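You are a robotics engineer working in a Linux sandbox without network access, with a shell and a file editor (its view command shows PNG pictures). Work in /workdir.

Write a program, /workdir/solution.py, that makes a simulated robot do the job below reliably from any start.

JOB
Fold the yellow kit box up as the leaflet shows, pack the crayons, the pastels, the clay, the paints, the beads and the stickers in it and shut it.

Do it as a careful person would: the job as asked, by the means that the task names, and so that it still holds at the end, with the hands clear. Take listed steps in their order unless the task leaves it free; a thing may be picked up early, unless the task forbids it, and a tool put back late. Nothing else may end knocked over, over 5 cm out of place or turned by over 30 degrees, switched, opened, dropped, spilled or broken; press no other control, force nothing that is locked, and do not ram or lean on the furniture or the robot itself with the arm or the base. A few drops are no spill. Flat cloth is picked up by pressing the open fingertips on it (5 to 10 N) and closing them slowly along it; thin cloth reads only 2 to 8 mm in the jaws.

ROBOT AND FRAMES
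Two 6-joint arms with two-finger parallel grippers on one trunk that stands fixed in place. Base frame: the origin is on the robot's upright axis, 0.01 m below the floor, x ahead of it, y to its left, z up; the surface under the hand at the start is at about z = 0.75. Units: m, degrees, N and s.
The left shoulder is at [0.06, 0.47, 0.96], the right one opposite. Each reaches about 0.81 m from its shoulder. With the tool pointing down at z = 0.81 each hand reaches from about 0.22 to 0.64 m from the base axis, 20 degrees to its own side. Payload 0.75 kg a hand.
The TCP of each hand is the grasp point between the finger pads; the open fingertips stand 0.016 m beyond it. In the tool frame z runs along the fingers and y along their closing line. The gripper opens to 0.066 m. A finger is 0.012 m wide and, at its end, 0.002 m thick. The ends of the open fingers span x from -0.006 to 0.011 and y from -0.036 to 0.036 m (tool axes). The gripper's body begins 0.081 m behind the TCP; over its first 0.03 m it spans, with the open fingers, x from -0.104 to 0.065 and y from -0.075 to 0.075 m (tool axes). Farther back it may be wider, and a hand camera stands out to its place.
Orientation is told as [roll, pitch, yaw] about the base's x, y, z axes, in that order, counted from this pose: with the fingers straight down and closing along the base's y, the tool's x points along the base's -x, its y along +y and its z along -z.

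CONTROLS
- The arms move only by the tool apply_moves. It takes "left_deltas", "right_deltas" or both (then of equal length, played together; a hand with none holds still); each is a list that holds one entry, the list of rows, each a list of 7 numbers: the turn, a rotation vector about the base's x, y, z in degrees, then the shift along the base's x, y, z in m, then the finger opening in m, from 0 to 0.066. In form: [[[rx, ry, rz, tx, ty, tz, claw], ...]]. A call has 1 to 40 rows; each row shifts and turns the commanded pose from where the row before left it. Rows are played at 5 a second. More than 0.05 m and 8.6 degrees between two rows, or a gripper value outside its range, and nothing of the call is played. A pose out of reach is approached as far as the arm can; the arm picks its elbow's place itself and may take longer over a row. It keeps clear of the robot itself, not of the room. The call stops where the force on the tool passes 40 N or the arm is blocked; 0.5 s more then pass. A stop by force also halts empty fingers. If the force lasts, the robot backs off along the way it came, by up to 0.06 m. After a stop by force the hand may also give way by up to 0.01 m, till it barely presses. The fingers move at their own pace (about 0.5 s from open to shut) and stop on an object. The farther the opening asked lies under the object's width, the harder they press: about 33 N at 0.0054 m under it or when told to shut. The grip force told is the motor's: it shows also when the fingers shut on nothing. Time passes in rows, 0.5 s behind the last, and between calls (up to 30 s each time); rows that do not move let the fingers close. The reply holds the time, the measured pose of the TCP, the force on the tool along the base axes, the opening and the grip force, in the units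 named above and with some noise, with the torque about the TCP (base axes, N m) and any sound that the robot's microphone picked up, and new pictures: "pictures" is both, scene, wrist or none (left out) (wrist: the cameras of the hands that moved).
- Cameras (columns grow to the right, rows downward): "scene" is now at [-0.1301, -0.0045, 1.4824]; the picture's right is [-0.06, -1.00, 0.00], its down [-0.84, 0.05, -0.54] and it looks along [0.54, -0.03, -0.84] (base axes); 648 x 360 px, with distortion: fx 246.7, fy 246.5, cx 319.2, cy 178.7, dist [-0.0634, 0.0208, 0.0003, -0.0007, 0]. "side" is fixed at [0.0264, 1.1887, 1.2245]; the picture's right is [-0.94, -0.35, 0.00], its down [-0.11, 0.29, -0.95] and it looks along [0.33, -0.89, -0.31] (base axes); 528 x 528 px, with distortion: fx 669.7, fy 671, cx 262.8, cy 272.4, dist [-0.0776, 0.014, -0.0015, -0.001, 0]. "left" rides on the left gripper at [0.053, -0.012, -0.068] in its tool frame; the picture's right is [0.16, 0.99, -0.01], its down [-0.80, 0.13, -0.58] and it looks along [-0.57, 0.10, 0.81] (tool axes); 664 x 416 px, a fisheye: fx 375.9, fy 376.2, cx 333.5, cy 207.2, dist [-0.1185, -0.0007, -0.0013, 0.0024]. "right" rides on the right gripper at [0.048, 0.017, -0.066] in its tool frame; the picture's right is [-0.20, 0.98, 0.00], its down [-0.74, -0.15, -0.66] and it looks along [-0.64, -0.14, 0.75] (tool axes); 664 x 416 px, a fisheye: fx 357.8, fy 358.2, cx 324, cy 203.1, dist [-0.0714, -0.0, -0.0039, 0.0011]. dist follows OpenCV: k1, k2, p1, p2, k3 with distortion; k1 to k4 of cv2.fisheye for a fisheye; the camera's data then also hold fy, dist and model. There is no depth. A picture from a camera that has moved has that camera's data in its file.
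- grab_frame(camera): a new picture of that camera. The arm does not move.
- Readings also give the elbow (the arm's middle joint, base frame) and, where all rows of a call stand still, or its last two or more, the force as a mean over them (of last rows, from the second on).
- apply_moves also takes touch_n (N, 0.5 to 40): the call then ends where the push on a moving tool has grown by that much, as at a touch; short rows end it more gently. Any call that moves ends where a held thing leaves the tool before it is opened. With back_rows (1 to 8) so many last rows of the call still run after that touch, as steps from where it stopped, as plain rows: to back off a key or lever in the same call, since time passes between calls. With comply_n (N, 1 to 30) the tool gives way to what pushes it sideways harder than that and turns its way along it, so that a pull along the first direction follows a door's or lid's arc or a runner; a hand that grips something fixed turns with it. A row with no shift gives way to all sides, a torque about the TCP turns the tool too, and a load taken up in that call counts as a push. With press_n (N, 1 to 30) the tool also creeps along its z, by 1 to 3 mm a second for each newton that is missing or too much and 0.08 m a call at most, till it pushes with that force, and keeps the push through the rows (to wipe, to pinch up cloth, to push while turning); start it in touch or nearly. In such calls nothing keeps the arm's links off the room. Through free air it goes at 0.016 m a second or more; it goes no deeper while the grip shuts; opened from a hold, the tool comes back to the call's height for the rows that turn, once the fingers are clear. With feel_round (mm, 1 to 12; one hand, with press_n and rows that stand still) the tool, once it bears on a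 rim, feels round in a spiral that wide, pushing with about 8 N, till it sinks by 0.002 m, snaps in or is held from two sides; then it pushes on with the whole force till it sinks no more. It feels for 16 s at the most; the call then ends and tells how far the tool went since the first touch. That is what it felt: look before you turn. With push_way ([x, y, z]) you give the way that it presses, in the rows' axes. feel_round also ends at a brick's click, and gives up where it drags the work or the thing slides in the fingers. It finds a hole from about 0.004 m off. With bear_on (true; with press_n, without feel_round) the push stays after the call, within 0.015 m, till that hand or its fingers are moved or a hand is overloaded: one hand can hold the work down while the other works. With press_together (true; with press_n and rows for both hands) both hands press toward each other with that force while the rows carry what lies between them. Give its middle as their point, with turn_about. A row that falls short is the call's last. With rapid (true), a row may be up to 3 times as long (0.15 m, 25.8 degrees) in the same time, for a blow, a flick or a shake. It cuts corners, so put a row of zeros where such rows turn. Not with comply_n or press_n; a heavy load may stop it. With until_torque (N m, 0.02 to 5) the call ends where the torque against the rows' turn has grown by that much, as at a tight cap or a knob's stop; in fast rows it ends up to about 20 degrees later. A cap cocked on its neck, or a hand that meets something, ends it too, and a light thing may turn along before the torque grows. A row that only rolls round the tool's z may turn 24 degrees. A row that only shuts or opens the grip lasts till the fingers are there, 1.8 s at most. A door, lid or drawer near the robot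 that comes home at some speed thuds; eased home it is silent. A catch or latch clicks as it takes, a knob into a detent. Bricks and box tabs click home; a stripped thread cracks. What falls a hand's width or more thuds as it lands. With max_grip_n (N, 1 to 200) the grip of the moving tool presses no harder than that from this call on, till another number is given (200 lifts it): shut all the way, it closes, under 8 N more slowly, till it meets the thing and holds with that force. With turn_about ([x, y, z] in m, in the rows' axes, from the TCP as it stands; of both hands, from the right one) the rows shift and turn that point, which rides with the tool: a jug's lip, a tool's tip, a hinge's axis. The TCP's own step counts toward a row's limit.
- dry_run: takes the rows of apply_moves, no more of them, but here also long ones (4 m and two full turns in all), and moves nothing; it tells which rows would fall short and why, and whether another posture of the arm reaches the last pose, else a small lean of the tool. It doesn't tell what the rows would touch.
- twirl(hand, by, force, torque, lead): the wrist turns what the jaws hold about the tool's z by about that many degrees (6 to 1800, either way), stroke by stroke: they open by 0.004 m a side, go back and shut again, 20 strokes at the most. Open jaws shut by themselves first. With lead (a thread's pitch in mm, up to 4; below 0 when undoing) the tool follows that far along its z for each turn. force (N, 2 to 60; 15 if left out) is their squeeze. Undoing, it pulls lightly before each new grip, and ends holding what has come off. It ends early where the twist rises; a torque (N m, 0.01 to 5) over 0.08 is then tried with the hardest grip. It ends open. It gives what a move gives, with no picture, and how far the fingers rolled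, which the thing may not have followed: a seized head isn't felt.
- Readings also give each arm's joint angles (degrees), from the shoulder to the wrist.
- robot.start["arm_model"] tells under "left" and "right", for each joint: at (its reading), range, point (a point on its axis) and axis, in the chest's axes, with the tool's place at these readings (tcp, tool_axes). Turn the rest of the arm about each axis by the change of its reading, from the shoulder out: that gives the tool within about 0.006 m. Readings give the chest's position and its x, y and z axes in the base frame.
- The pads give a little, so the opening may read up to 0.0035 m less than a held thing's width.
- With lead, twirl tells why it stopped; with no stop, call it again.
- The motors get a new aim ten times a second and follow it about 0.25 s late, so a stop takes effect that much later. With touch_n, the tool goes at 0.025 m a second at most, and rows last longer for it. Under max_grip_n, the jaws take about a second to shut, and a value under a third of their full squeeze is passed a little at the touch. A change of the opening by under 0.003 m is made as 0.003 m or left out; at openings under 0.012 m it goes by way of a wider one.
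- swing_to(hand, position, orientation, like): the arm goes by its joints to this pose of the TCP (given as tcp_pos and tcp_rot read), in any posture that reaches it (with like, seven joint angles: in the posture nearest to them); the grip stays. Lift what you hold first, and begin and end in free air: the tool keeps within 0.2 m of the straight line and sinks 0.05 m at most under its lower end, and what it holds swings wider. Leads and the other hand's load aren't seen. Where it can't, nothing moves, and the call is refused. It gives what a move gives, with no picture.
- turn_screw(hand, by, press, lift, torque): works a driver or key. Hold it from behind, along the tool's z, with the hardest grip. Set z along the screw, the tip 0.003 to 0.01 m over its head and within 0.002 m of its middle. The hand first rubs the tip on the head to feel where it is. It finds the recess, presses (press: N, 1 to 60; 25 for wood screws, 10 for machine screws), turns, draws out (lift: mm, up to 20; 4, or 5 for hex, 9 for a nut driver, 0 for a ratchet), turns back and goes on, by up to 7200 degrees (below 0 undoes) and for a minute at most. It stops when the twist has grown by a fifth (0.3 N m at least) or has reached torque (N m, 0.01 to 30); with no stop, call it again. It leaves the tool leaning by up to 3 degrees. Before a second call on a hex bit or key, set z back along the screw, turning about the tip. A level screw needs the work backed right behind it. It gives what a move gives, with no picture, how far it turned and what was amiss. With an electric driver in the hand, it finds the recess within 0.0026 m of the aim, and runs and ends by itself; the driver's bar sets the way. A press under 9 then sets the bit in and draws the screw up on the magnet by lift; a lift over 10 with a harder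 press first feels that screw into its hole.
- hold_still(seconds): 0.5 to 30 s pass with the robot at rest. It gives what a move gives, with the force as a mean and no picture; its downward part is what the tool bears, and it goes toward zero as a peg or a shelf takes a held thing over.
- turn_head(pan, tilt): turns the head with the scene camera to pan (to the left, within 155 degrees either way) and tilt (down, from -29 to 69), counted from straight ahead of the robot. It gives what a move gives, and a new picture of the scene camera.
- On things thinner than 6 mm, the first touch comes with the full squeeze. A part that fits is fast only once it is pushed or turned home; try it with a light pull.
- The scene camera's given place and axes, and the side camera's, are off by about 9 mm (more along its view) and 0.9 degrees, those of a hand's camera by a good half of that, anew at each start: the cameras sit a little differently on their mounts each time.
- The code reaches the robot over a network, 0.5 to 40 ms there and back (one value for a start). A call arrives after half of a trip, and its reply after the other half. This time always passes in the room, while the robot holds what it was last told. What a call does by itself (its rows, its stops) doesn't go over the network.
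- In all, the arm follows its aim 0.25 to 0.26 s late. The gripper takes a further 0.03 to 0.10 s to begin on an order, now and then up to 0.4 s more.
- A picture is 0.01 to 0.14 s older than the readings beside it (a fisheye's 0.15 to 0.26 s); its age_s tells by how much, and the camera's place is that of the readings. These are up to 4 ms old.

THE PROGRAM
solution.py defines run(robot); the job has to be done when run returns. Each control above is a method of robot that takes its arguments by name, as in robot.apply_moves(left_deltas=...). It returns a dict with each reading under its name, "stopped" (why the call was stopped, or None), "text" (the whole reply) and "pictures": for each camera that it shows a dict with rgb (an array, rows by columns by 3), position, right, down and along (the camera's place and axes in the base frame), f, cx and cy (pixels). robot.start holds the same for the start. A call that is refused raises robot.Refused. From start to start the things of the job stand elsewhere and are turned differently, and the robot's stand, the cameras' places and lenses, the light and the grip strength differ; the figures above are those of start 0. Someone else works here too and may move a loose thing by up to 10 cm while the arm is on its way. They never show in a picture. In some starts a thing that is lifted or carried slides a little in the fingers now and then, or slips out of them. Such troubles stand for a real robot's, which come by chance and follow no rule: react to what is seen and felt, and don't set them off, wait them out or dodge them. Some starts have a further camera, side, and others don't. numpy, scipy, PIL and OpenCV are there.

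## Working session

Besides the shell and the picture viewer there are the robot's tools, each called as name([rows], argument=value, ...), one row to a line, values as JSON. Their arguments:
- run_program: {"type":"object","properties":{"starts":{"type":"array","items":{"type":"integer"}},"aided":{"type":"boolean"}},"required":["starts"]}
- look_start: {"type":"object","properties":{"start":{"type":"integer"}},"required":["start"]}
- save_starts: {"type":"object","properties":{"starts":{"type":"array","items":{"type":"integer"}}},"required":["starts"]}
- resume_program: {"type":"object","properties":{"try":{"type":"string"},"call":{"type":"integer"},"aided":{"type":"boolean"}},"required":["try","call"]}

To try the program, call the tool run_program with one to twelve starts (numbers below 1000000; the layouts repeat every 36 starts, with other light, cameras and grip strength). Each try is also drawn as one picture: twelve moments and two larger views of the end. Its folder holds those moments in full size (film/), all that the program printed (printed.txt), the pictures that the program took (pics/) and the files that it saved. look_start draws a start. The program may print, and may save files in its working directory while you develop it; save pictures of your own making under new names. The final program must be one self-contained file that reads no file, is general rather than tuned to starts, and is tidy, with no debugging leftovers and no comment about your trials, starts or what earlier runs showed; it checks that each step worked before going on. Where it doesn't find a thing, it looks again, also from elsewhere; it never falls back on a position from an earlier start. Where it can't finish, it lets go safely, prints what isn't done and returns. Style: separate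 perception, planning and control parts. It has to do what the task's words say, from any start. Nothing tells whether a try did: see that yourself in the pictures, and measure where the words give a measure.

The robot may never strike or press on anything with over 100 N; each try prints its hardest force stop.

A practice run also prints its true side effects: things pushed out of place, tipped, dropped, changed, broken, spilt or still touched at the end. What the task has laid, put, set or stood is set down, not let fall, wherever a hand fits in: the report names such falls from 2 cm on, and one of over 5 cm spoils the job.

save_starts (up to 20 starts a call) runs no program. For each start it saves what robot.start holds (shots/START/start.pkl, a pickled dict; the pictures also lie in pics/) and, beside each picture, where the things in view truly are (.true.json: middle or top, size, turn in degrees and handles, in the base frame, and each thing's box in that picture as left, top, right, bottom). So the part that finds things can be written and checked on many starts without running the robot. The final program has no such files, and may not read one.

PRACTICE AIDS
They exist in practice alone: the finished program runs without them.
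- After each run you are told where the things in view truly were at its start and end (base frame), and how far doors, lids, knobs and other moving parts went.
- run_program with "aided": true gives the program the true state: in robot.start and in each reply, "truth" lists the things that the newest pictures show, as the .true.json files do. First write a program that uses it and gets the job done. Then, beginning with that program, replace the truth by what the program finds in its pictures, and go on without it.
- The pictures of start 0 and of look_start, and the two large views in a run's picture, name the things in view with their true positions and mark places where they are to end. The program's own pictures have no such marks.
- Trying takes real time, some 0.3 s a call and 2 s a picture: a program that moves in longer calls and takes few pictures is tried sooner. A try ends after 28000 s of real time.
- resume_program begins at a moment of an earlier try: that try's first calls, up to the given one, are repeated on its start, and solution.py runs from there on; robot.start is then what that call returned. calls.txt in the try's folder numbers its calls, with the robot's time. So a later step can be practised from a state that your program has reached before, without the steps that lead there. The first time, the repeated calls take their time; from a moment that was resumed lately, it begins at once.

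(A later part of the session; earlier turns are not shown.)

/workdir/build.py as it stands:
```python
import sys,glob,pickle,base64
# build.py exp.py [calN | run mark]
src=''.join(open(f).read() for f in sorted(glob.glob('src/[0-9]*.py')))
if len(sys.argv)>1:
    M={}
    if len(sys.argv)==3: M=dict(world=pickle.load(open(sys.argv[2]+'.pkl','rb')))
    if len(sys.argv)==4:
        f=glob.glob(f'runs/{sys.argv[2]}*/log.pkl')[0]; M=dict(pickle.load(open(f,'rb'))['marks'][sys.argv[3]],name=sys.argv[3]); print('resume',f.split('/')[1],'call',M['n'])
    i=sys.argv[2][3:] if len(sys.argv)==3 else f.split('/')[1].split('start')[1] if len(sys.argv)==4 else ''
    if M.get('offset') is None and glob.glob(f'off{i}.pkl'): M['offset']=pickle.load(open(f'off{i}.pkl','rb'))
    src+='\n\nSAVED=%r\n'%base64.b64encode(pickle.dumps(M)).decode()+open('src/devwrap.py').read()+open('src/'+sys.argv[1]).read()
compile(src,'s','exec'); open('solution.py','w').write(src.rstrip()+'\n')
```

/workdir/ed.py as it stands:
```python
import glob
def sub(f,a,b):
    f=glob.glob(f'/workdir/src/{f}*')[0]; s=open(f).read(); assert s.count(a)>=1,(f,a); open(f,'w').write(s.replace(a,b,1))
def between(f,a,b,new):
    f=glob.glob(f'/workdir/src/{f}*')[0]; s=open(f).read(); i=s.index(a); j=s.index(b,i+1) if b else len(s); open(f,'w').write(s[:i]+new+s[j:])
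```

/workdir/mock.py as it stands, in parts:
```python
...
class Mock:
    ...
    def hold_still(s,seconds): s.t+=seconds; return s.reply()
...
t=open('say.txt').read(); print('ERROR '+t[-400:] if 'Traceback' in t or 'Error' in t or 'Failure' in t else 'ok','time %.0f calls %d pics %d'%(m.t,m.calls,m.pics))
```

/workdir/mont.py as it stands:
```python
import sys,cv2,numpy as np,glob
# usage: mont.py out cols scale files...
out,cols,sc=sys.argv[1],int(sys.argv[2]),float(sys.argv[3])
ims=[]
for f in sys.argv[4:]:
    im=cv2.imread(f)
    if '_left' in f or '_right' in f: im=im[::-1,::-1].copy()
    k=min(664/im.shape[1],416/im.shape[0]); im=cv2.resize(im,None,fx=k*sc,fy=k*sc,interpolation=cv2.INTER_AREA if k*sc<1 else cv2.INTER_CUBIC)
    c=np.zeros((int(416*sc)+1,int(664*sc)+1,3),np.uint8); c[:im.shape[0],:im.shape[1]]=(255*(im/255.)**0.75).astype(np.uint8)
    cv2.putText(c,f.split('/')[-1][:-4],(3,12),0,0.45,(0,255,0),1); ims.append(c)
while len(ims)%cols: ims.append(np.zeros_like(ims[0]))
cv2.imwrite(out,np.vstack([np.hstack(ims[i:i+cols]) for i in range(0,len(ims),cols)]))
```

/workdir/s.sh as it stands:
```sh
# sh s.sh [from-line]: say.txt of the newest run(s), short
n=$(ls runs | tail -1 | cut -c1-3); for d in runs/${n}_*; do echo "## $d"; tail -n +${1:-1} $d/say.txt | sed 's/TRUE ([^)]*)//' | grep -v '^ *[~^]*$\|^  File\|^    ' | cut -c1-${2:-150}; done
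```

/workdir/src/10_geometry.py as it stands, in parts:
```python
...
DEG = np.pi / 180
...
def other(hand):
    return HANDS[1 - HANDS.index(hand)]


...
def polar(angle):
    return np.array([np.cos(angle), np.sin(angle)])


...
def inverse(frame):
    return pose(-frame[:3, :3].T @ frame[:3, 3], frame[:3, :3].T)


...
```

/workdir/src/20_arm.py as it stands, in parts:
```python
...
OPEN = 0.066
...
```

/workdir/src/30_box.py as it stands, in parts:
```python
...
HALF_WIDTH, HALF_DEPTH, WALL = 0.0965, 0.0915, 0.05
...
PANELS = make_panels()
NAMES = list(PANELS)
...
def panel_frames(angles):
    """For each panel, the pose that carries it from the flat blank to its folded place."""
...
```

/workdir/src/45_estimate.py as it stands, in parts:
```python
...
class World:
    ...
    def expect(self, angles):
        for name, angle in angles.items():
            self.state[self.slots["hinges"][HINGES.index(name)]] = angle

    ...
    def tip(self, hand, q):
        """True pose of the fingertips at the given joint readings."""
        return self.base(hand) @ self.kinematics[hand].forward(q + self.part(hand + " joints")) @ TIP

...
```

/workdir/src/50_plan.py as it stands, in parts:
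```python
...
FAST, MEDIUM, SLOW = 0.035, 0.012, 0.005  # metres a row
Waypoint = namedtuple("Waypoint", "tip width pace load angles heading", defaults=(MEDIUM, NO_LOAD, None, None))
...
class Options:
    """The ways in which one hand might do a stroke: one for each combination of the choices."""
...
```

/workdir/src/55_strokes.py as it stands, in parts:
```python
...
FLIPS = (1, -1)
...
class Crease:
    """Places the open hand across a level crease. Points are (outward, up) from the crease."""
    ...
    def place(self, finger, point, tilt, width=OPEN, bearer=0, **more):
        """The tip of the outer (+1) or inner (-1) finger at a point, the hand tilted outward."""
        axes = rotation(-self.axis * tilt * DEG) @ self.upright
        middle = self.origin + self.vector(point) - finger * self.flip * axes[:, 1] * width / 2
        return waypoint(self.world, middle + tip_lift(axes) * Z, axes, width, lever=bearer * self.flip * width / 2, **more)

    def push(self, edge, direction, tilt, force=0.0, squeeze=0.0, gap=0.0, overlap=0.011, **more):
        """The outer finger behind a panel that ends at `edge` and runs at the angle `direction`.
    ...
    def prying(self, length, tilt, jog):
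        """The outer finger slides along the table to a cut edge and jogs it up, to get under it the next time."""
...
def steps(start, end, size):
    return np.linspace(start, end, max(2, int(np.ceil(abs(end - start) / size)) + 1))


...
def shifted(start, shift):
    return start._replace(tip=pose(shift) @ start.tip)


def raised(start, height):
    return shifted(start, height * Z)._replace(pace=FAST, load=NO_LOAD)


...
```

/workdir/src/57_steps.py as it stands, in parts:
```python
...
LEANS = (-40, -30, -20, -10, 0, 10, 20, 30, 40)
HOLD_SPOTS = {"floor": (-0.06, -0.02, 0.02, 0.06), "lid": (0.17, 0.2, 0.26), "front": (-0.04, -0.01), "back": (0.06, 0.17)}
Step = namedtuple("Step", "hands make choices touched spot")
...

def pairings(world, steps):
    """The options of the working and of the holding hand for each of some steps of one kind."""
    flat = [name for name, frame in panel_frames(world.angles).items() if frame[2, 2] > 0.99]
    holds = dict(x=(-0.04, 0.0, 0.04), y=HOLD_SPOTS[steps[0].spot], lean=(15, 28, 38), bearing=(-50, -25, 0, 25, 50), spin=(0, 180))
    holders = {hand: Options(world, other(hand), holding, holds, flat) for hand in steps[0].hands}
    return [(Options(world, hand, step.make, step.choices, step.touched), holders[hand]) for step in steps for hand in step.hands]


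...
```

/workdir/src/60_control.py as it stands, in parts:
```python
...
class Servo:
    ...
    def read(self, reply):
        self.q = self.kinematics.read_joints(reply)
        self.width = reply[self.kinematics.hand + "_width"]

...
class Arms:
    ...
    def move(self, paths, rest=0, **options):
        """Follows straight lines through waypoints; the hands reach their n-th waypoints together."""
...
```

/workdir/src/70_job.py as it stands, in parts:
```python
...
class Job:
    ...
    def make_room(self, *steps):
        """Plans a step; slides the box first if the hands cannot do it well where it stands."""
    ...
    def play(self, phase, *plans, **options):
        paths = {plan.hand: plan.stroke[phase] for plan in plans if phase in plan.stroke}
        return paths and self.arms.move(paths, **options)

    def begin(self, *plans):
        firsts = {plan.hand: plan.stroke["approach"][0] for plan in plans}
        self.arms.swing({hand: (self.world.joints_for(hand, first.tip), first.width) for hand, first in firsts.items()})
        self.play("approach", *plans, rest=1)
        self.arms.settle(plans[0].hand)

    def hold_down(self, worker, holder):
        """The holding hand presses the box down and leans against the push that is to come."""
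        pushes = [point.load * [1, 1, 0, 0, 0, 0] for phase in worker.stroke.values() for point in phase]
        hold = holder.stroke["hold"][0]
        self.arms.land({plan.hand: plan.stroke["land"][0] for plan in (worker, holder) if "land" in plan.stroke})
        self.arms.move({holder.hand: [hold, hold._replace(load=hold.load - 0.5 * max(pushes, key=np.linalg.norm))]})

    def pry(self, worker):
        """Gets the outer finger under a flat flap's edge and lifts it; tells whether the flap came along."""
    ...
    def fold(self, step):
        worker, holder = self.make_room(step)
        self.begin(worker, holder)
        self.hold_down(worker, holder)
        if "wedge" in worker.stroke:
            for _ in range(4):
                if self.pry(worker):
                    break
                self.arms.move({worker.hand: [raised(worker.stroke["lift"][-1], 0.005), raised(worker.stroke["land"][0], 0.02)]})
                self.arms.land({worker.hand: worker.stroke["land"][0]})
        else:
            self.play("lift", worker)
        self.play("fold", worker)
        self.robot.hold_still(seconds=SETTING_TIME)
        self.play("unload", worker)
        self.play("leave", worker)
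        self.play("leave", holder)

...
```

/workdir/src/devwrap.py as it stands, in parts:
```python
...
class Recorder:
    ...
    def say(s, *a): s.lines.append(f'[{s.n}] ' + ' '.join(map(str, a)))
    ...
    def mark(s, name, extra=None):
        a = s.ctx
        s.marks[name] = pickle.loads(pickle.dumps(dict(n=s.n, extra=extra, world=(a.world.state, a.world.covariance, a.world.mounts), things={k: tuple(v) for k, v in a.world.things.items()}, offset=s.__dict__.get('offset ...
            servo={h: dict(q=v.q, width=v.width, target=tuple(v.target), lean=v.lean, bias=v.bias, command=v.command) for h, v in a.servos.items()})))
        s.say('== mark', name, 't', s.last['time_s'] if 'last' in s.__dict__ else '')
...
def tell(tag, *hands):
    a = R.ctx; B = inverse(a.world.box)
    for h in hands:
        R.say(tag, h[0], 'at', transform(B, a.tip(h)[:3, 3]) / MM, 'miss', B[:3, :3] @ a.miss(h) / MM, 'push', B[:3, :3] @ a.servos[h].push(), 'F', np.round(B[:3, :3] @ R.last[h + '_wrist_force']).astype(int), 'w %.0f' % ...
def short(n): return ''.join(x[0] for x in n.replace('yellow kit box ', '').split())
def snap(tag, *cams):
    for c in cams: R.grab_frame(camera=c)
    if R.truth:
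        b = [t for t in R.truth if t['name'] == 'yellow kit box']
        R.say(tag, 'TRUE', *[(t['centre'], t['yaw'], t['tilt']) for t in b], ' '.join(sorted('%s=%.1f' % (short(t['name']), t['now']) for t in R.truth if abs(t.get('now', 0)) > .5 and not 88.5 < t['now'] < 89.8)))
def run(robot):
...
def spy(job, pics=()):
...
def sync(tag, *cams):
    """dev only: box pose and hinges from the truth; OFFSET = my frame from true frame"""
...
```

```bash
cd /workdir && sh s.sh; sort -n /tmp/s1 /tmp/s2 | tail -n +15
```

```text
## runs/041_start9
[233] plan l 0.05 ['right side', 0, 0, -1]
[243] dragged  iw=99.8 lf=102.0 wt=79.2
[243] drag error [ 0.9 -1.8] -0.3
[243] plan r 0.25 ['right lid wing', 0.025, 10, -1, 20] l 0.39 [0.0, 0.17, 28, -25, 180]
[249] wedge r at [101.3 253.5   9.1] miss [-2.9  0.5  1.1] push [-4.8  0.4 -0.8] F [14  5 -2] w 66
[250] wedge  lbe=85.0 lf=102.0 llw=98.2 rlw=0.7
[250] wedge 0.7 in 2.9
[251] rise 1.3 in 2.9
[252] rise 1.6 in 2.8
[253] rise 3.5 in 2.9
[255] wedge r at [101.3 251.2   8.6] miss [ 0.  -1.8  0.7] push [-5.5  0.9 -0.5] F [12  1 -1] w 66
[256] wedge  lbe=85.0 lf=102.0 llw=98.2 rlw=1.3
[257] lift r at [ 99.7 251.3  21. ] miss [ 3.4 -1.7 -6.2] push [-1.8  5.4 15.1] F [ 13   0 -11] w 66
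[258] lift  lbe=85.0 lf=102.0 llw=98.2 rlw=18.7
[259] fold r at [ 27.1 249.9  25.9] miss [ 0.5 -3.1  0.2] push [-1.3  1.  -4.3] F [ 0 -2  7] w 66
[260] fold  lbe=85.0 lf=101.9 llw=98.2 rlw=160.1
[266] w2  lbe=85.0 lf=101.9 llw=98.1 rlw=94.8
[266] == mark w2 t 497.8
[267] end  lbe=85.0 lf=101.9 llw=98.1 rlw=94.8
14 rs1.0 [37,10,188] ls1.0 lfe0.2 [42,6,188] rfe0.2 fr0.4 lk0.4 rbe1.1 [39,6,178] lbe1.7 lf1.1 llw1.6 [47,22,178] rlw1.1 31s
15 rs0.7 ls1.1 lfe0.3 rfe0.9 fr0.5 lk0.3 rbe0.9 [39,7,171] lbe1.4 lf1.0 llw1.1 [42,15,181] rlw1.5 24s
16 rs1.0 ls1.9 rfe0.3 [41,9,176] lfe0.3 fr0.4 lk0.4 rbe1.2 lbe2.8 lf0.8 llw1.2 [44,21,186] rlw1.0 19s
17 rs0.7 ls1.4 rfe0.3 lfe0.8 fr0.4 lk0.2 lbe1.0 rbe1.8 [34,11,172] lf0.6 llw0.9 [39,11,192] rlw1.4 35s
18 ls1.7 [44,4,166] rs1.0 rfe0.2 [39,8,166] lfe0.3 fr0.4 lk0.3 lbe1.7 [44,12,166] rbe1.5 lf0.8 llw1.0 [39,16,186] rlw1.2 54s
19 rs0.7 ls0.9 rfe0.3 [39,6,165] push4 lfe0.4 fr0.4 lk0.2 lbe1.4 [46,6,155] [44,10,175] rbe1.2 lf1.0 llw1.6 rlw2.4 37s
20 ls0.6 rs0.8 rfe0.5 [36,4,163] lfe0.4 fr0.4 lk0.2 lbe1.2 [41,8,173] rbe1.1 lf0.9 llw1.2 [41,20,183] rlw1.2 28s
21 ls0.9 rs0.9 rfe0.3 [41,10,167] lfe0.3 fr0.5 lk0.4 lbe2.4 [44,10,167] rbe1.5 lf0.9 llw1.0 [46,18,177] rlw1.3 26s
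22 ls1.9 [44,21,171] rs1.7 lfe0.9 rfe0.8 [36,17,161] fr0.8 lk0.7 lbe3.0 [39,21,181] [39,17,181] push24 rbe1.7 lf0.5 llw2.2 [41,25,181] rlw0.9 33s
23 rs1.7 [39,10,154] ls1.0 rfe0.3 lfe0.7 fr0.4 lk0.4 lbe1.2 [44,14,164] rbe2.5 lf0.6 llw0.9 [42,18,184] rlw1.3 36s
24 rs0.7 ls1.2 rfe0.3 [38,6,156] push16 lfe0.7 fr0.4 lk0.2 lbe1.3 [45,10,156] push28 rbe2.3 lf0.8 llw1.0 [40,14,186] rlw1.3 27s
25 rs0.9 ls1.3 rfe0.3 [43,8,174] lfe0.3 fr0.4 lk0.4 rbe1.1 [43,4,154] lbe1.0 llw2.2 [48,12,154] lf0.7 [53,20,164] rlw1.1 27s
26 rs0.7 ls1.0 rfe0.3 [36,0,171] lfe0.4 fr0.6 lk0.3 lbe1.2 [41,4,181] rbe1.2 lf2.6 llw3.0 [41,12,191] push8 rlw1.4 28s
27 ls1.1 [43,8,178] rs1.0 lfe0.3 rfe0.3 fr0.5 lk0.4 rbe1.3 [38,0,168] lbe1.1 llw2.0 lf2.2 [43,16,178] rlw1.6 42s
28 ls0.8 [45,1,157] rs0.9 rfe0.3 [40,1,177] lfe0.4 fr0.4 lk0.2 lbe1.3 rbe1.2 [40,9,177] lf0.7 llw1.2 [43,13,187] rlw1.4 48s
29 rs1.0 ls2.0 rfe0.4 lfe0.6 fr0.5 lk0.4 rbe1.6 [39,-2,189] lbe1.4 [32,14,189] lf0.6 llw1.2 [37,18,189] push16 rlw1.0 41s
30 rs0.9 ls2.9 lfe0.4 rfe0.2 fr0.9 lk0.9 rbe1.0 [40,13,170] [42,13,140] lbe1.4 llw1.4 [47,17,150] lf0.6 [57,21,150] rlw1.2 27s
31 rs0.9 [35,6,184] ls0.9 lfe0.2 rfe2.8 fr0.5 lk0.2 lbe2.7 [40,14,184] rbe1.1 lf0.7 rlw1.3 llw2.1 29s
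```

```bash
cd /workdir && python3 - <<'E'
from ed import *
open('/workdir/src/55_strokes.py','a').write('''def wall_holding(world, hand, along, lean, flip):
    """Grips the locked front wall from aside, out of the lid's way, and bears down on it."""
    around = Crease(world, "front wall", along, lean, flip).place(0, (-0.0035, 0.026), -3, 0.04)
    gripping = around._replace(width=0)
    return {"approach": [raised(around, 0.05), around], "grip": [gripping],
            "hold": [gripping._replace(load=np.r_[-10 * Z, 0, 0, 0])],
            "leave": [gripping, around, shifted(around, -0.07 * around.tip[:3, 2])]}


def lid_chain(turn):
    """With the lid turned that far from flat, the back wall first: angles, edge, direction."""
    wall = min(turn, 88 * DEG)
    return {"back wall": wall, "lid": turn - wall}, WALL * polar(wall) + 0.1746 * polar(turn), turn


def lid_shutting(world, hand, along, lean, flip, last_tilt, first_tilt=12):
    """Pries up the lid's far end, swings back wall and lid over and presses the flap home."""
    crease = Crease(world, "back wall", along, lean, flip)

    def at(turn, force=0.0, gap=0.0):
        angles, edge, direction = lid_chain(turn * DEG)
        squeeze = np.interp(turn, (15, 45), (4.5, 0)) if force else 0
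        tilt = np.interp(turn, (5, 35, 150), (first_tilt, min(last_tilt, 30), last_tilt))
        return crease.push(edge, direction, tilt, force, squeeze, gap, np.interp(turn, (15, 50), (0.003, 0.018)),
                           width=np.interp(turn, (120, 150), (OPEN, 0.035)), pace=SLOW if turn < 15 or turn > 155 else MEDIUM, angles=angles)

    stroke = crease.prying(lid_chain(0)[1][0], first_tilt, 0.012)
    stroke["lift"] = [at(*state) for state in ((0, 0.3), (3, 0.6), (7, 0.9), (13, 1.4))]
    stroke["fold"] = [at(turn, 1.3) for turn in steps(20, 150, 10)]
    stroke["shut"] = [at(turn, 1.5) for turn in (158, 166, 173, 180)]
    stroke["press"] = [at(180, 15)]
    stroke["leave"] = [at(180), raised(at(180), 0.05)]
    return stroke


''')
sub('57','def pairings','''def lid_step():
    choices = dict(along=(-0.02, 0, 0.02, 0.04), lean=LEANS, flip=FLIPS, last_tilt=(20, 32, 44))
    return Step(["right"], lid_shutting, choices, NAMES, "wall")


def pairings''')
sub('57','''    flat = [name for name, frame in panel_frames(world.angles).items() if frame[2, 2] > 0.99]
    holds = dict(x=(-0.04, 0.0, 0.04), y=HOLD_SPOTS[steps[0].spot], lean=(15, 28, 38), bearing=(-50, -25, 0, 25, 50), spin=(0, 180))
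    holders = {hand: Options(world, other(hand), holding, holds, flat) for hand in steps[0].hands}
''','''    holders = {hand: holds(world, other(hand), steps[0].spot) for hand in steps[0].hands}
''')
sub('57','def pairings','''def holds(world, hand, spot):
    if spot == "wall":
        return Options(world, hand, wall_holding, dict(along=(0.04, 0.055), lean=(30, 42, 54), flip=FLIPS), NAMES)
    flat = [name for name, frame in panel_frames(world.angles).items() if frame[2, 2] > 0.99]
    choices = dict(x=(-0.04, 0.0, 0.04), y=HOLD_SPOTS[spot], lean=(15, 28, 38), bearing=(-50, -25, 0, 25, 50), spin=(0, 180))
    return Options(world, hand, holding, choices, flat)


def pairings''')
sub('70','''        self.arms.move({holder.hand: [hold, ''','''        self.play("grip", holder, rest=3)
        self.arms.move({holder.hand: [hold, ''')
E
cat > src/e13.py <<'E'
def experiment(a, w):
    j = spy(Job(a), ('lift', 'wedge'))
    W, H = j.make_room(lid_step()); R.mark('l0'); j.begin(W, H); j.hold_down(W, H); R.say(j.pry(W))
    F = W.stroke['fold']
    for k in range(0, len(F), 3): a.move({'right': F[k:k + 3]}); tell('f', 'right'); snap('', 'scene')
    j.play('leave', H)
    for p in W.stroke['shut'] + W.stroke['press']: a.move({'right': [p]}, rest=2); tell('s', 'right'); snap('', 'scene')
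    R.mark('l1'); R.hold_still(seconds=6); j.play('leave', W); R.hold_still(seconds=3); sync('end', 'left', 'right', 'scene')
E
python3 build.py e13.py 041_start9 w2 && python3 mock.py 9; grep "plan\|drag" /tmp/mock/say.txt | cut -c1-100
```

```text
resume 041_start9 call 266
ok time 66 calls 34 pics 16
[266] plan l 0.05 ['right side', 0, 0, -1]
[278] dragged TRUE ([0.421, 0.06, 0.745], -173.0, 0) 
[278] drag error [0. 0.] 0.0
[278] plan r 0.31 [-0.02, -10, -1, 44] l 0.39 [0.055, 30, 1]
```

resume_program(try="041_start9", call=266, aided=true)

```text
start 9: the program ran to its end; ended at 577 s after 50 calls; force stops 0; side effects: none; picture: runs/042_start9/film.png
truly, at the start (base frame, m): yellow kit box middle [0.421, 0.06, 0.745], turned -173.0 degrees; crayons middle [0.346, -0.393, 0.752], turned -129.0 degrees; yellow kit box inside top [0.421, 0.058, 0.746], turned -173.0 degrees; pastels middle [0.629, -0.228, 0.753], turned -126.0 degrees; clay middle [0.633, -0.349, 0.754], turned -35.0 degrees; paints middle [0.657, 0.436, 0.753], turned -178.0 degrees; beads middle [0.622, 0.316, 0.754], turned -177.0 degrees; stickers middle [0.562, 0.41, 0.751], turned 159.0 degrees; yellow kit box right front ear middle [0.286, 0.161, 0.745], turned to -0.0 degrees (shut 90.0, open 0.0); yellow kit box front wall middle [0.407, 0.176, 0.745], turned to -0.0 degrees (shut 90.0, open 0.0); yellow kit box wall top middle [0.403, 0.204, 0.745], turned to -0.0 degrees (shut 90.0, open 0.0); yellow kit box right side middle [0.3, 0.045, 0.745], turned to 0.0 degrees (shut 90.0, open 0.0); yellow kit box inner wall middle [0.4, 0.232, 0.745], turned to 0.0 degrees (shut 90.0, open 0.0); yellow kit box left front ear middle [0.527, 0.191, 0.745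], turned to -0.0 degrees (shut 90.0, open 0.0); yellow kit box right back ear middle [0.315, -0.071, 0.745], turned to 0.0 degrees (shut 90.0, open 0.0); yellow kit box left side middle [0.542, 0.075, 0.745], turned to 0.0 degrees (shut 90.0, open 0.0)
truly, at the end (base frame, m): yellow kit box middle [0.374, 0.016, 0.745], turned -178.0 degrees; crayons middle [0.339, -0.492, 0.752], turned -128.0 degrees; yellow kit box inside top [0.375, 0.014, 0.747], turned -178.0 degrees; pastels middle [0.629, -0.228, 0.753], turned -126.0 degrees; clay middle [0.633, -0.349, 0.754], turned -35.0 degrees; paints middle [0.657, 0.436, 0.753], turned -178.0 degrees; beads middle [0.622, 0.316, 0.754], turned -177.0 degrees; stickers middle [0.562, 0.41, 0.751], turned 159.0 degrees; yellow kit box right front ear middle [0.303, 0.101, 0.771], turned to 89.6 degrees (shut 90.0, open 0.0); yellow kit box wall top middle [0.371, 0.104, 0.796], turned to 78.2 degrees (shut 90.0, open 0.0); yellow kit box inner wall middle [0.371, 0.101, 0.772], turned to 100.8 degrees (shut 90.0, open 0.0); yellow kit box front wall middle [0.371, 0.108, 0.77], turned to 89.6 degrees (shut 90.0, open 0.0); yellow kit box right side middle [0.278, 0.012, 0.77], turned to 88.8 degrees (shut 90.0, open 0.0); yellow kit box left side middle [0.471, 0.02, 0.77], turned to 88.8 degrees (shut 90.0, open 0.0); yellow kit box left back ear middle [0.447, -0.072, 0.771], turned to 84.9 degrees (shut 90.0, open 0.0); yellow kit box right back ear middle [0.309, -0.075, 0.771], turned to 89.3 degrees (shut 90.0, open 0.0)
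truly, parts that move: yellow kit box right front ear turns from 90 (shut) to 0 (open) degrees: -0 at the start, -0 to 90 on the way, 89.6 at the end; yellow kit box front wall turns from 90 (shut) to 0 (open) degrees: -0 at the start, -0 to 90.5 on the way, 89.6 at the end; yellow kit box wall top turns from 90 (shut) to 0 (open) degrees: -0 at the start, -0 to 79.2 on the way, 78.2 at the end; yellow kit box right side turns from 90 (shut) to 0 (open) degrees: 0 at the start, 0 to 88.8 on the way, 88.8 at the end; yellow kit box inner wall turns from 90 (shut) to 0 (open) degrees: 0 at the start, 0 to 101.5 on the way, 100.8 at the end; yellow kit box left front ear turns from 90 (shut) to 0 (open) degrees: -0 at the start, -0 to 90 on the way, 89.6 at the end; yellow kit box right back ear turns from 90 (shut) to 0 (open) degrees: 0 at the start, 0 to 89.5 on the way, 89.3 at the end; yellow kit box left side turns from 90 (shut) to 0 (open) degrees: 0 at the start, 0 to 88.8 on the way, 88.8 at the end
```

```bash
cd /workdir && sh s.sh 1 130; python3 mont.py v/m.png 4 0.7 runs/042_start9/film/*
```

```text
## runs/042_start9
[266] plan l 0.05 ['right side', 0, 0, -1]
[275] dragged  lbe=84.9 rlw=94.8 wt=79.2
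[275] drag error [1.1 3.2] 1.0
[275] == mark l0 t 519.3
[275] plan r 0.39 [-0.02, -10, -1, 44] l 0.39 [0.055, 30, 1]
[282] wedge r at [-20.6 282.4  11.1] miss [-0.6 -1.4  0.2] push [ 0.2 -5.5 -0.5] F [ 2  9 -3] w 66
[283] wedge  fw=90.5 iw=101.3 lf=101.9 llw=98.1 rfe=90.0 wt=79.1
[283] wedge 0.2 in 1.4
[284] rise 10.8 in 2.3
[286] wedge r at [-21.1 281.9  11.5] miss [-1.1  0.4  0.6] push [-0.1 -6.1 -0.8] F [ 0  9 -2] w 66
[287] wedge  fw=90.5 iw=101.4 lf=101.9 llw=98.1 rfe=90.0 wt=79.0
[288] lift r at [-20.5 276.4  59.1] miss [-0.5  0.8 -1.8] push [ 0.3 -4.3  4.6] F [-9  4 -4] w 66
[289] lift  fw=90.5 iw=101.4 l=8.9 lf=101.9 llw=98.1 rfe=90.0 wt=79.0
[289] True
[290] f r at [-22.9 228.1 154.5] miss [-2.9  2.4  0.6] push [ 0.2 -2.1 -0.1] F [-2  3 -4] w 66
[291]   fw=90.5 iw=101.4 l=38.8 lf=101.9 llw=98.1 rfe=90.0 wt=79.0
[292] f r at [-17.4 129.  217.2] miss [ 2.6 -4.9  0.1] push [-0.   0.1  0.2] F [ 9  4 -2] w 66
[293]   fw=90.5 iw=101.5 lfe=90.0 rfe=90.0 wt=78.9
[294] f r at [-16.5  32.9 230. ] miss [ 3.5 -6.2  0.4] push [ 0.2  0.5 -0. ] F [ 8  6 -1] w 66
[295]   fw=90.5 iw=101.5 lfe=90.0 rfe=90.0 wt=78.9
[296] f r at [-17.5 -33.1 192.9] miss [ 2.5 -3.6 -1.3] push [ 0.6  0.8 -0.1] F [7 8 1] w 56
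[297]   fw=90.5 iw=101.5 lfe=90.0 rfe=90.0 wt=78.9
[298] f r at [-18.3 -59.1 143.1] miss [ 1.7 -2.5 -3.5] push [0.4 0.7 0.8] F [9 9 1] w 35
[299]   fw=90.5 iw=101.5 lfe=90.0 rfe=90.0 wt=78.9
[301] s r at [-18.5 -68.3 122.6] miss [ 1.5 -2.  -4.3] push [0.9 1.4 0.8] F [11 11  1] w 35
[302]   iw=100.8 lbe=84.9 wt=78.2
[303] s r at [-18.2 -73.9 101. ] miss [ 1.8 -0.6 -5.3] push [0.9 1.5 0.9] F [5 6 2] w 35
[304]   iw=100.8 lbe=84.9 wt=78.2
[305] s r at [-20.  -77.1  82.6] miss [ 0.  -0.2 -4.9] push [0.6 0.8 0.2] F [ 9 11  3] w 35
[306]   iw=100.8 lbe=84.9 wt=78.2
[307] s r at [-21.2 -78.9  66. ] miss [-1.2 -0.6 -2.4] push [ 0.6  0.9 -0.2] F [1 1 4] w 35
[308]   iw=100.8 lbe=84.9 wt=78.2
[309] s r at [-13.8 -67.   33.8] miss [  6.2  11.3 -34.6] push [-0.1 -0.3  0.1] F [ 1 -1  2] w 35
[310]   iw=100.8 lbe=84.9 wt=78.2
[310] == mark l1 t 565.3
[316] end  iw=100.8 lbe=84.9 wt=78.2
```

View /workdir/v/m.png

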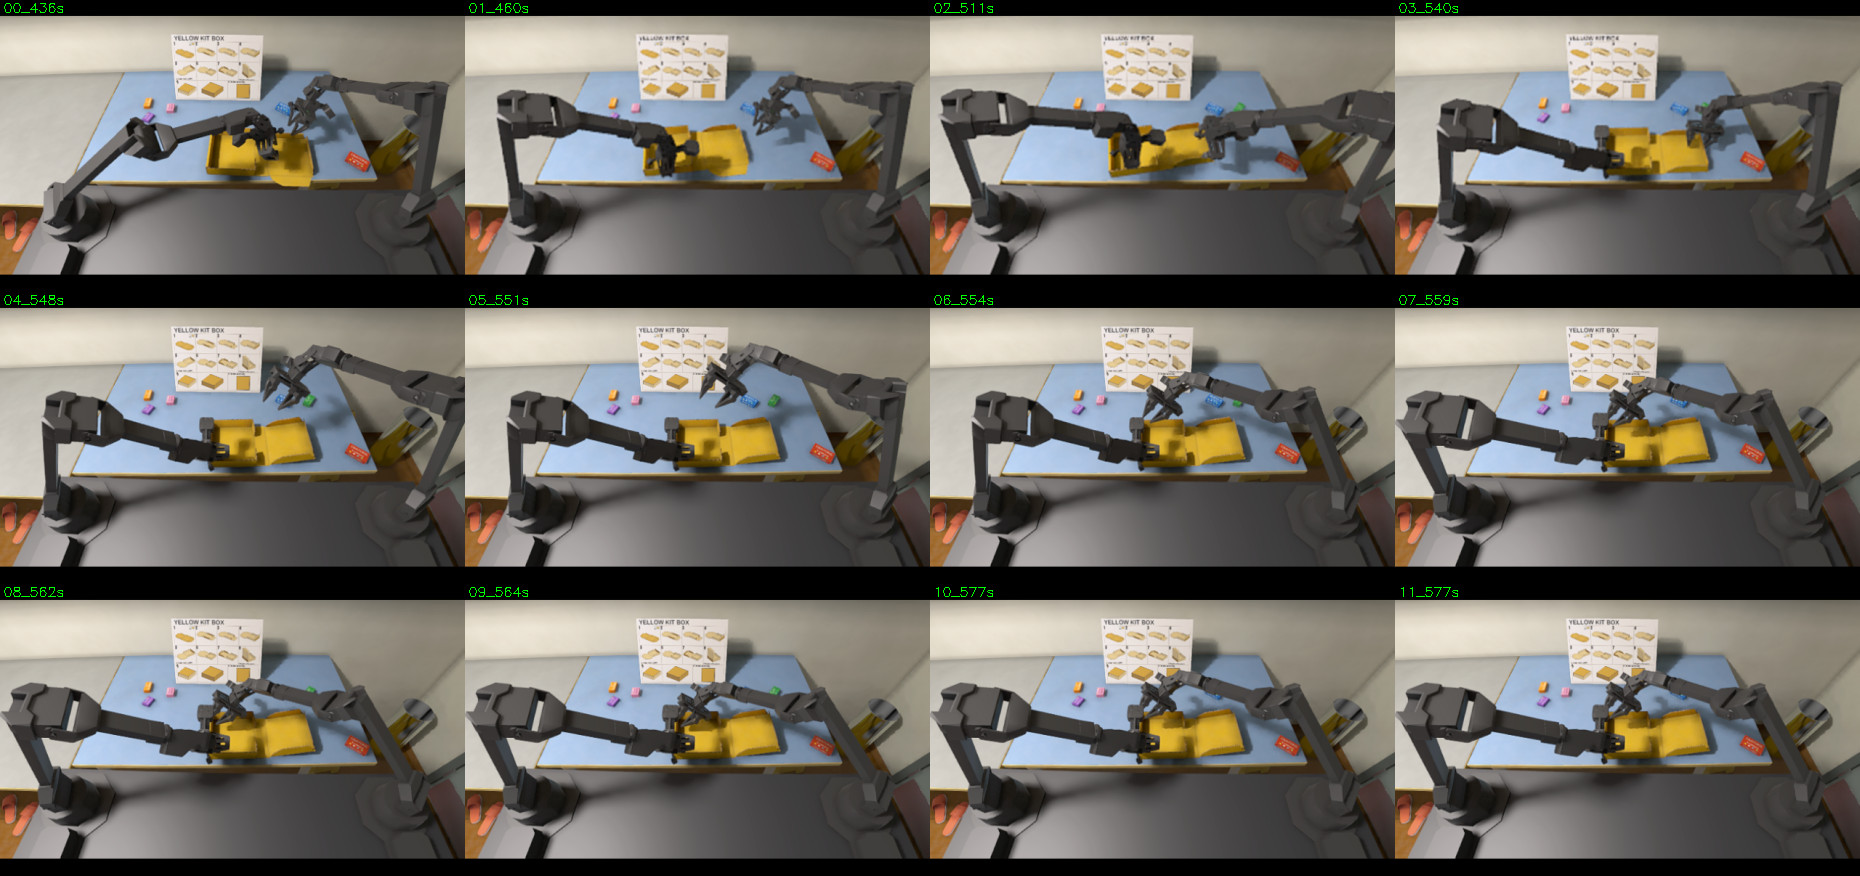

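```bash
cd /workdir && python3 - <<'E'
from ed import *
sub('55','wall = min(turn, 88 * DEG)','wall = min(max(turn / 2, turn - 12 * DEG), 88 * DEG)')
sub('55','squeeze = np.interp(turn, (15, 45), (4.5, 0)) if force else 0','squeeze = np.interp(turn, (8, 16, 45), (4.5, 1.2, 0)) if force else 0')
sub('55','tilt = np.interp(turn, (5, 35, 150), (first_tilt, min(last_tilt, 30), last_tilt))','tilt = np.interp(turn, (4, 12, 60, 150), (first_tilt, 45, 45, last_tilt))')
sub('55','np.interp(turn, (15, 50), (0.003, 0.018))','np.interp(turn, (10, 25, 110, 160), (0.003, 0.03, 0.03, 0.018))')
sub('55','((0, 0.3), (3, 0.6), (7, 0.9), (13, 1.4))','((0, 0.3), (4, 0.6), (8, 0.8), (12, 1), (16, 1.2))')
sub('55','steps(20, 150, 10)','steps(24, 150, 10)')
sub('e13','''W, H = j.make_room(lid_step()); R.mark('l0'); ''','''W, H = j.make_room(lid_step()); ''')
s=open('/workdir/src/e13.py').read().replace("snap('', 'scene')","snap('', 'right')").replace("('lift', 'wedge')","('lift',)"); open('/workdir/src/e13.py','w').write(s)
sub('devwrap',"and not 88.5 < t['now'] < 89.8)","and not (short(t['name']) in ('fw', 'iw', 'wt', 'lfe', 'rfe', 'ls', 'rs') and R.ctx.world.angles['lid flap'] > 1))")
E
python3 build.py e13.py 042_start9 l0 && python3 mock.py 9; grep "plan\|drag" /tmp/mock/say.txt | cut -c1-100
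```

```text
resume 042_start9 call 275
ok time 48 calls 24 pics 13
[275] plan r 0.39 [-0.02, -10, -1, 44] l 0.39 [0.055, 30, 1]
```

resume_program(try="042_start9", call=275, aided=true)

```text
start 9: the program ran to its end; ended at 579 s after 42 calls; force stops 0; side effects: none; picture: runs/043_start9/film.png
truly, at the start (base frame, m): yellow kit box middle [0.421, 0.06, 0.745], turned -173.0 degrees; crayons middle [0.346, -0.393, 0.752], turned -129.0 degrees; yellow kit box inside top [0.421, 0.058, 0.746], turned -173.0 degrees; pastels middle [0.629, -0.228, 0.753], turned -126.0 degrees; clay middle [0.633, -0.349, 0.754], turned -35.0 degrees; paints middle [0.657, 0.436, 0.753], turned -178.0 degrees; beads middle [0.622, 0.316, 0.754], turned -177.0 degrees; stickers middle [0.562, 0.41, 0.751], turned 159.0 degrees; yellow kit box right front ear middle [0.286, 0.161, 0.745], turned to -0.0 degrees (shut 90.0, open 0.0); yellow kit box front wall middle [0.407, 0.176, 0.745], turned to -0.0 degrees (shut 90.0, open 0.0); yellow kit box wall top middle [0.403, 0.204, 0.745], turned to -0.0 degrees (shut 90.0, open 0.0); yellow kit box right side middle [0.3, 0.045, 0.745], turned to 0.0 degrees (shut 90.0, open 0.0); yellow kit box inner wall middle [0.4, 0.232, 0.745], turned to 0.0 degrees (shut 90.0, open 0.0); yellow kit box left front ear middle [0.527, 0.191, 0.745], turned to -0.0 degrees (shut 90.0, open 0.0); yellow kit box right back ear middle [0.315, -0.071, 0.745], turned to 0.0 degrees (shut 90.0, open 0.0); yellow kit box left side middle [0.542, 0.075, 0.745], turned to 0.0 degrees (shut 90.0, open 0.0)
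truly, at the end (base frame, m): yellow kit box middle [0.374, 0.014, 0.745], turned -177.0 degrees; crayons middle [0.339, -0.492, 0.752], turned -128.0 degrees; yellow kit box inside top [0.374, 0.012, 0.747], turned -177.0 degrees; pastels middle [0.629, -0.228, 0.753], turned -126.0 degrees; clay middle [0.633, -0.349, 0.754], turned -35.0 degrees; paints middle [0.657, 0.436, 0.753], turned -178.0 degrees; beads middle [0.622, 0.316, 0.754], turned -177.0 degrees; stickers middle [0.562, 0.41, 0.751], turned 159.0 degrees; yellow kit box right front ear middle [0.302, 0.099, 0.771], turned to 89.6 degrees (shut 90.0, open 0.0); yellow kit box wall top middle [0.37, 0.102, 0.796], turned to 77.8 degrees (shut 90.0, open 0.0); yellow kit box inner wall middle [0.37, 0.099, 0.772], turned to 101.2 degrees (shut 90.0, open 0.0); yellow kit box front wall middle [0.37, 0.106, 0.77], turned to 89.6 degrees (shut 90.0, open 0.0); yellow kit box right side middle [0.277, 0.009, 0.77], turned to 88.8 degrees (shut 90.0, open 0.0); yellow kit box left side middle [0.471, 0.019, 0.77], turned to 88.8 degrees (shut 90.0, open 0.0); yellow kit box left back ear middle [0.448, -0.073, 0.771], turned to 84.9 degrees (shut 90.0, open 0.0); yellow kit box right back ear middle [0.309, -0.078, 0.771], turned to 89.4 degrees (shut 90.0, open 0.0)
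truly, parts that move: yellow kit box right front ear turns from 90 (shut) to 0 (open) degrees: -0 at the start, -0 to 90 on the way, 89.6 at the end; yellow kit box front wall turns from 90 (shut) to 0 (open) degrees: -0 at the start, -0 to 90.5 on the way, 89.6 at the end; yellow kit box wall top turns from 90 (shut) to 0 (open) degrees: -0 at the start, -0 to 79.2 on the way, 77.8 at the end; yellow kit box right side turns from 90 (shut) to 0 (open) degrees: 0 at the start, 0 to 88.8 on the way, 88.8 at the end; yellow kit box inner wall turns from 90 (shut) to 0 (open) degrees: 0 at the start, 0 to 101.7 on the way, 101.2 at the end; yellow kit box left front ear turns from 90 (shut) to 0 (open) degrees: -0 at the start, -0 to 90 on the way, 89.6 at the end; yellow kit box right back ear turns from 90 (shut) to 0 (open) degrees: 0 at the start, 0 to 89.4 on the way, 89.4 at the end; yellow kit box left side turns from 90 (shut) to 0 (open) degrees: 0 at the start, 0 to 88.8 on the way, 88.8 at the end
```

```bash
cd /workdir && sh s.sh 1 130; python3 mont.py v/m.png 4 0.7 $(ls runs/043_start9/film/* | tail -8)
```

```text
## runs/043_start9
[275] plan r 0.39 [-0.02, -10, -1, 44] l 0.39 [0.055, 30, 1]
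[285] wedge 2.2 in 0.8
[286] rise 11.9 in 1.4
[289] lift r at [-25.  286.3  70.8] miss [-5.  12.5 -2.3] push [-1.  -5.8  0.9] F [ 0  9 -5] w 66
[290] lift  l=8.2 lf=101.9 llw=98.1
[290] True
[291] f r at [-30.9 226.7 159.5] miss [-10.9  11.1   7. ] push [ 1.2 -4.2 -4.6] F [-1  7  1] w 66
[292]   l=49.9 lf=101.9 llw=98.1
[293] f r at [-19.4 134.  209.3] miss [ 0.6 -2.4  0.1] push [ 0.3 -0.3  0.2] F [7 5 1] w 66
[294]   l=74.6 lf=101.9
[295] f r at [-16.8  35.8 219.3] miss [ 3.2 -5.1 -0.7] push [0.1 0.2 0. ] F [ 8  7 -1] w 66
[296]   rbe=89.4
[297] f r at [-16.7 -28.1 186.3] miss [ 3.3 -4.1 -2.3] push [0.  0.1 0.1] F [9 8 1] w 55
[298]   rbe=89.4
[299] f r at [-17.6 -57.1 142.8] miss [ 2.4 -3.6 -2.6] push [ 0.   0.2 -0.1] F [10  9  1] w 35
[300]   rbe=89.4
[302] s r at [-17.6 -67.2 122.5] miss [ 2.4 -2.3 -4.4] push [0.8 1.5 0.9] F [10  9  1] w 35
[303]   lbe=84.9
[304] s r at [-18.4 -73.6 101.7] miss [ 1.6 -1.2 -4.7] push [0.5 0.9 0.5] F [6 7 3] w 35
[305]   lbe=84.9
[306] s r at [-19.6 -76.9  85.1] miss [ 0.4 -0.9 -2.6] push [ 0.8  1.2 -0.5] F [3 3 4] w 35
[307]   lbe=84.9
[308] s r at [-20.  -77.5  64.6] miss [-0.  -0.1 -4. ] push [ 0.2  0.3 -0.5] F [4 5 4] w 35
[309]   lbe=84.9
[310] s r at [-11.5 -63.7  30.8] miss [  8.5  13.6 -37.8] push [-0.2 -0.4  2.2] F [7 8 3] w 35
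[311]   lbe=84.9
[311] == mark l1 t 567.7
[317] end  lbe=84.9 rbe=89.4
```

View /workdir/v/m.png

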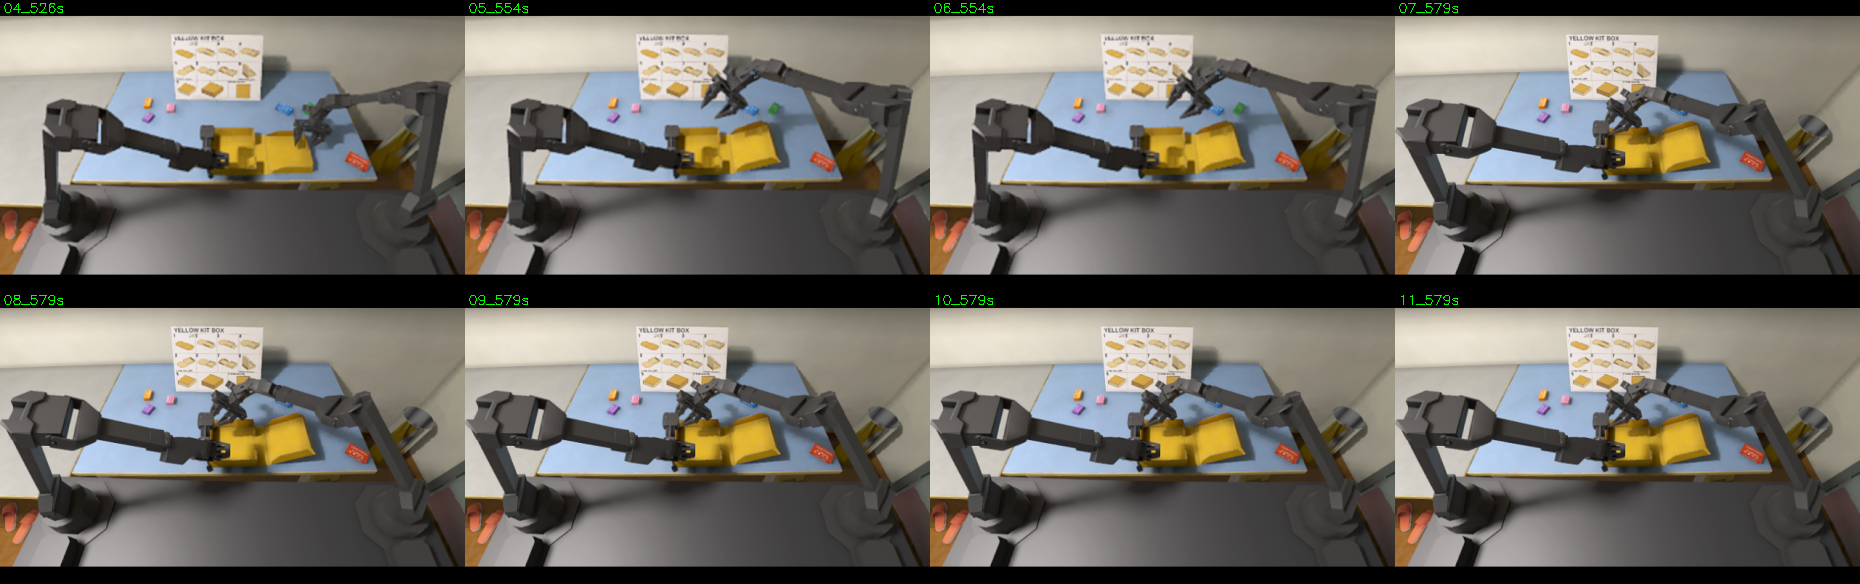

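```bash
cd /workdir
python3 - <<'E'
from ed import *
between('55','def lid_chain',None,'''def lid_lifting(world, hand, name, pitch, flip):
    """Takes a wing and swings lid and back wall up together, far enough for a finger to get behind them."""
    wing, back, start = world.angles[name], PANELS["back wall"], world.angles["back wall"]
    flat = Crease(world, name, 0.035, pitch, flip).place(0, 0.024 * polar(wing), 90 - wing / DEG, 0.036)

    def at(angle, width, force=0.0):
        frame = world.box @ panel_frames({**world.angles, "back wall": angle})["lid"]
        return Waypoint(frame @ inverse(world.box) @ flat.tip, width, MEDIUM, np.r_[force * frame[:3, 2], 0, 0, 0], {"back wall": angle})

    bend = 55 * DEG
    rest = 0.56 * bend
    return {"approach": [raised(at(start, 0.036), 0.05), at(start, 0.036)], "grip": [at(start, 0)],
            "fold": [at(angle, 0, 1.3) for angle in steps(start, bend, 10 * DEG)[1:]],
            "unload": [at(angle, 0) for angle in steps(bend, rest, 10 * DEG)],
            "leave": [at(rest, 0.036)] * 3 + [raised(at(rest, 0.036), 0.06)]}


def lid_shutting(world, hand, along, lean, flip, last_tilt):
    """One finger gets behind the raised lid, swings the back wall up and the lid over, and presses it home."""
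    crease = Crease(world, "back wall", along, lean, flip)
    first_wall, first_lid = world.angles["back wall"] / DEG, world.angles["lid"] / DEG
    start = first_wall + first_lid

    def at(turn, force=0.0, gap=0.0, short=0.0):
        wall = min(first_wall + max((turn - start) / 2, turn - start - 10), 88) * DEG
        return crease.push(WALL * polar(wall) + 0.1746 * polar(turn * DEG), turn * DEG, np.interp(turn, (70, 150), (50, last_tilt)),
                           force, gap=gap, overlap=np.interp(turn, (110, 160), (0.035, 0.02)) - short,
                           width=np.interp(turn, (120, 150), (OPEN, 0.035)), pace=SLOW if turn > 155 else MEDIUM,
                           angles={"back wall": wall, "lid": turn * DEG - wall})

    outside = at(start, gap=0.02, short=0.055)
    return {"approach": [raised(outside, 0.02), outside, at(start, gap=0.02)],
            "fold": [at(turn, 1.3) for turn in steps(start, 150, 10)],
            "shut": [at(turn, 1.5) for turn in (158, 166, 173, 180)],
            "press": [at(180, 15)],
            "leave": [at(180), raised(at(180), 0.05)]}


''')
sub('55','wing, back, start = world.angles[name], PANELS["back wall"], world','wing, start = world.angles[name], world')
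sub('57','def lid_step','''def lift_step():
    choices = dict(name=("left lid wing", "right lid wing"), pitch=(15, 25, 35, 45), flip=FLIPS)
    return Step(["right"], lid_lifting, choices, NAMES, "wall")


def lid_step''')
sub('70','''        else:
            self.play("lift", worker)
''','''        else:
            self.play("grip", worker, rest=3)
            self.play("lift", worker)
''')
E
cat > src/e13.py <<'E'
def experiment(a, w):
    j = spy(Job(a), ('fold',))
    j.fold(lift_step()); w.expect({'back wall': 32 * DEG}); sync('l1', 'left', 'right'); R.mark('l1')
    W, H = j.make_room(lid_step()); j.begin(W, H); j.hold_down(W, H)
    F = W.stroke['fold']
    for k in range(0, len(F), 3): a.move({'right': F[k:k + 3]}); tell('f', 'right'); snap('', 'right')
    j.play('leave', H)
    for p in W.stroke['shut'] + W.stroke['press']: a.move({'right': [p]}, rest=2); tell('s', 'right'); snap('', 'right')
    R.mark('l2'); R.hold_still(seconds=6); j.play('leave', W); R.hold_still(seconds=3); sync('end', 'left', 'right', 'scene')
E
python3 build.py e13.py 042_start9 l0 && python3 mock.py 9; grep "plan\|drag" /tmp/mock/say.txt | cut -c1-100
```

```text
resume 042_start9 call 275
ERROR              ~~~~~~~~~~~~~~^^^^^^^^^^^^^^^^^^^^^^^^^
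    return sqrt(add.reduce(s, axis=axis, keepdims=keepdims))
                ~~~~~~~~~~^^^^^^^^^^^^^^^^^^^^^^^^^^^^^^^^^
numpy.exceptions.AxisError: axis 2 is out of bounds for array of dimension 1

 time 9 calls 6 pics 0
[275] plan r 0.07 ['left lid wing', 45, 1] l 0.39 [0.04, 30, 1]
```

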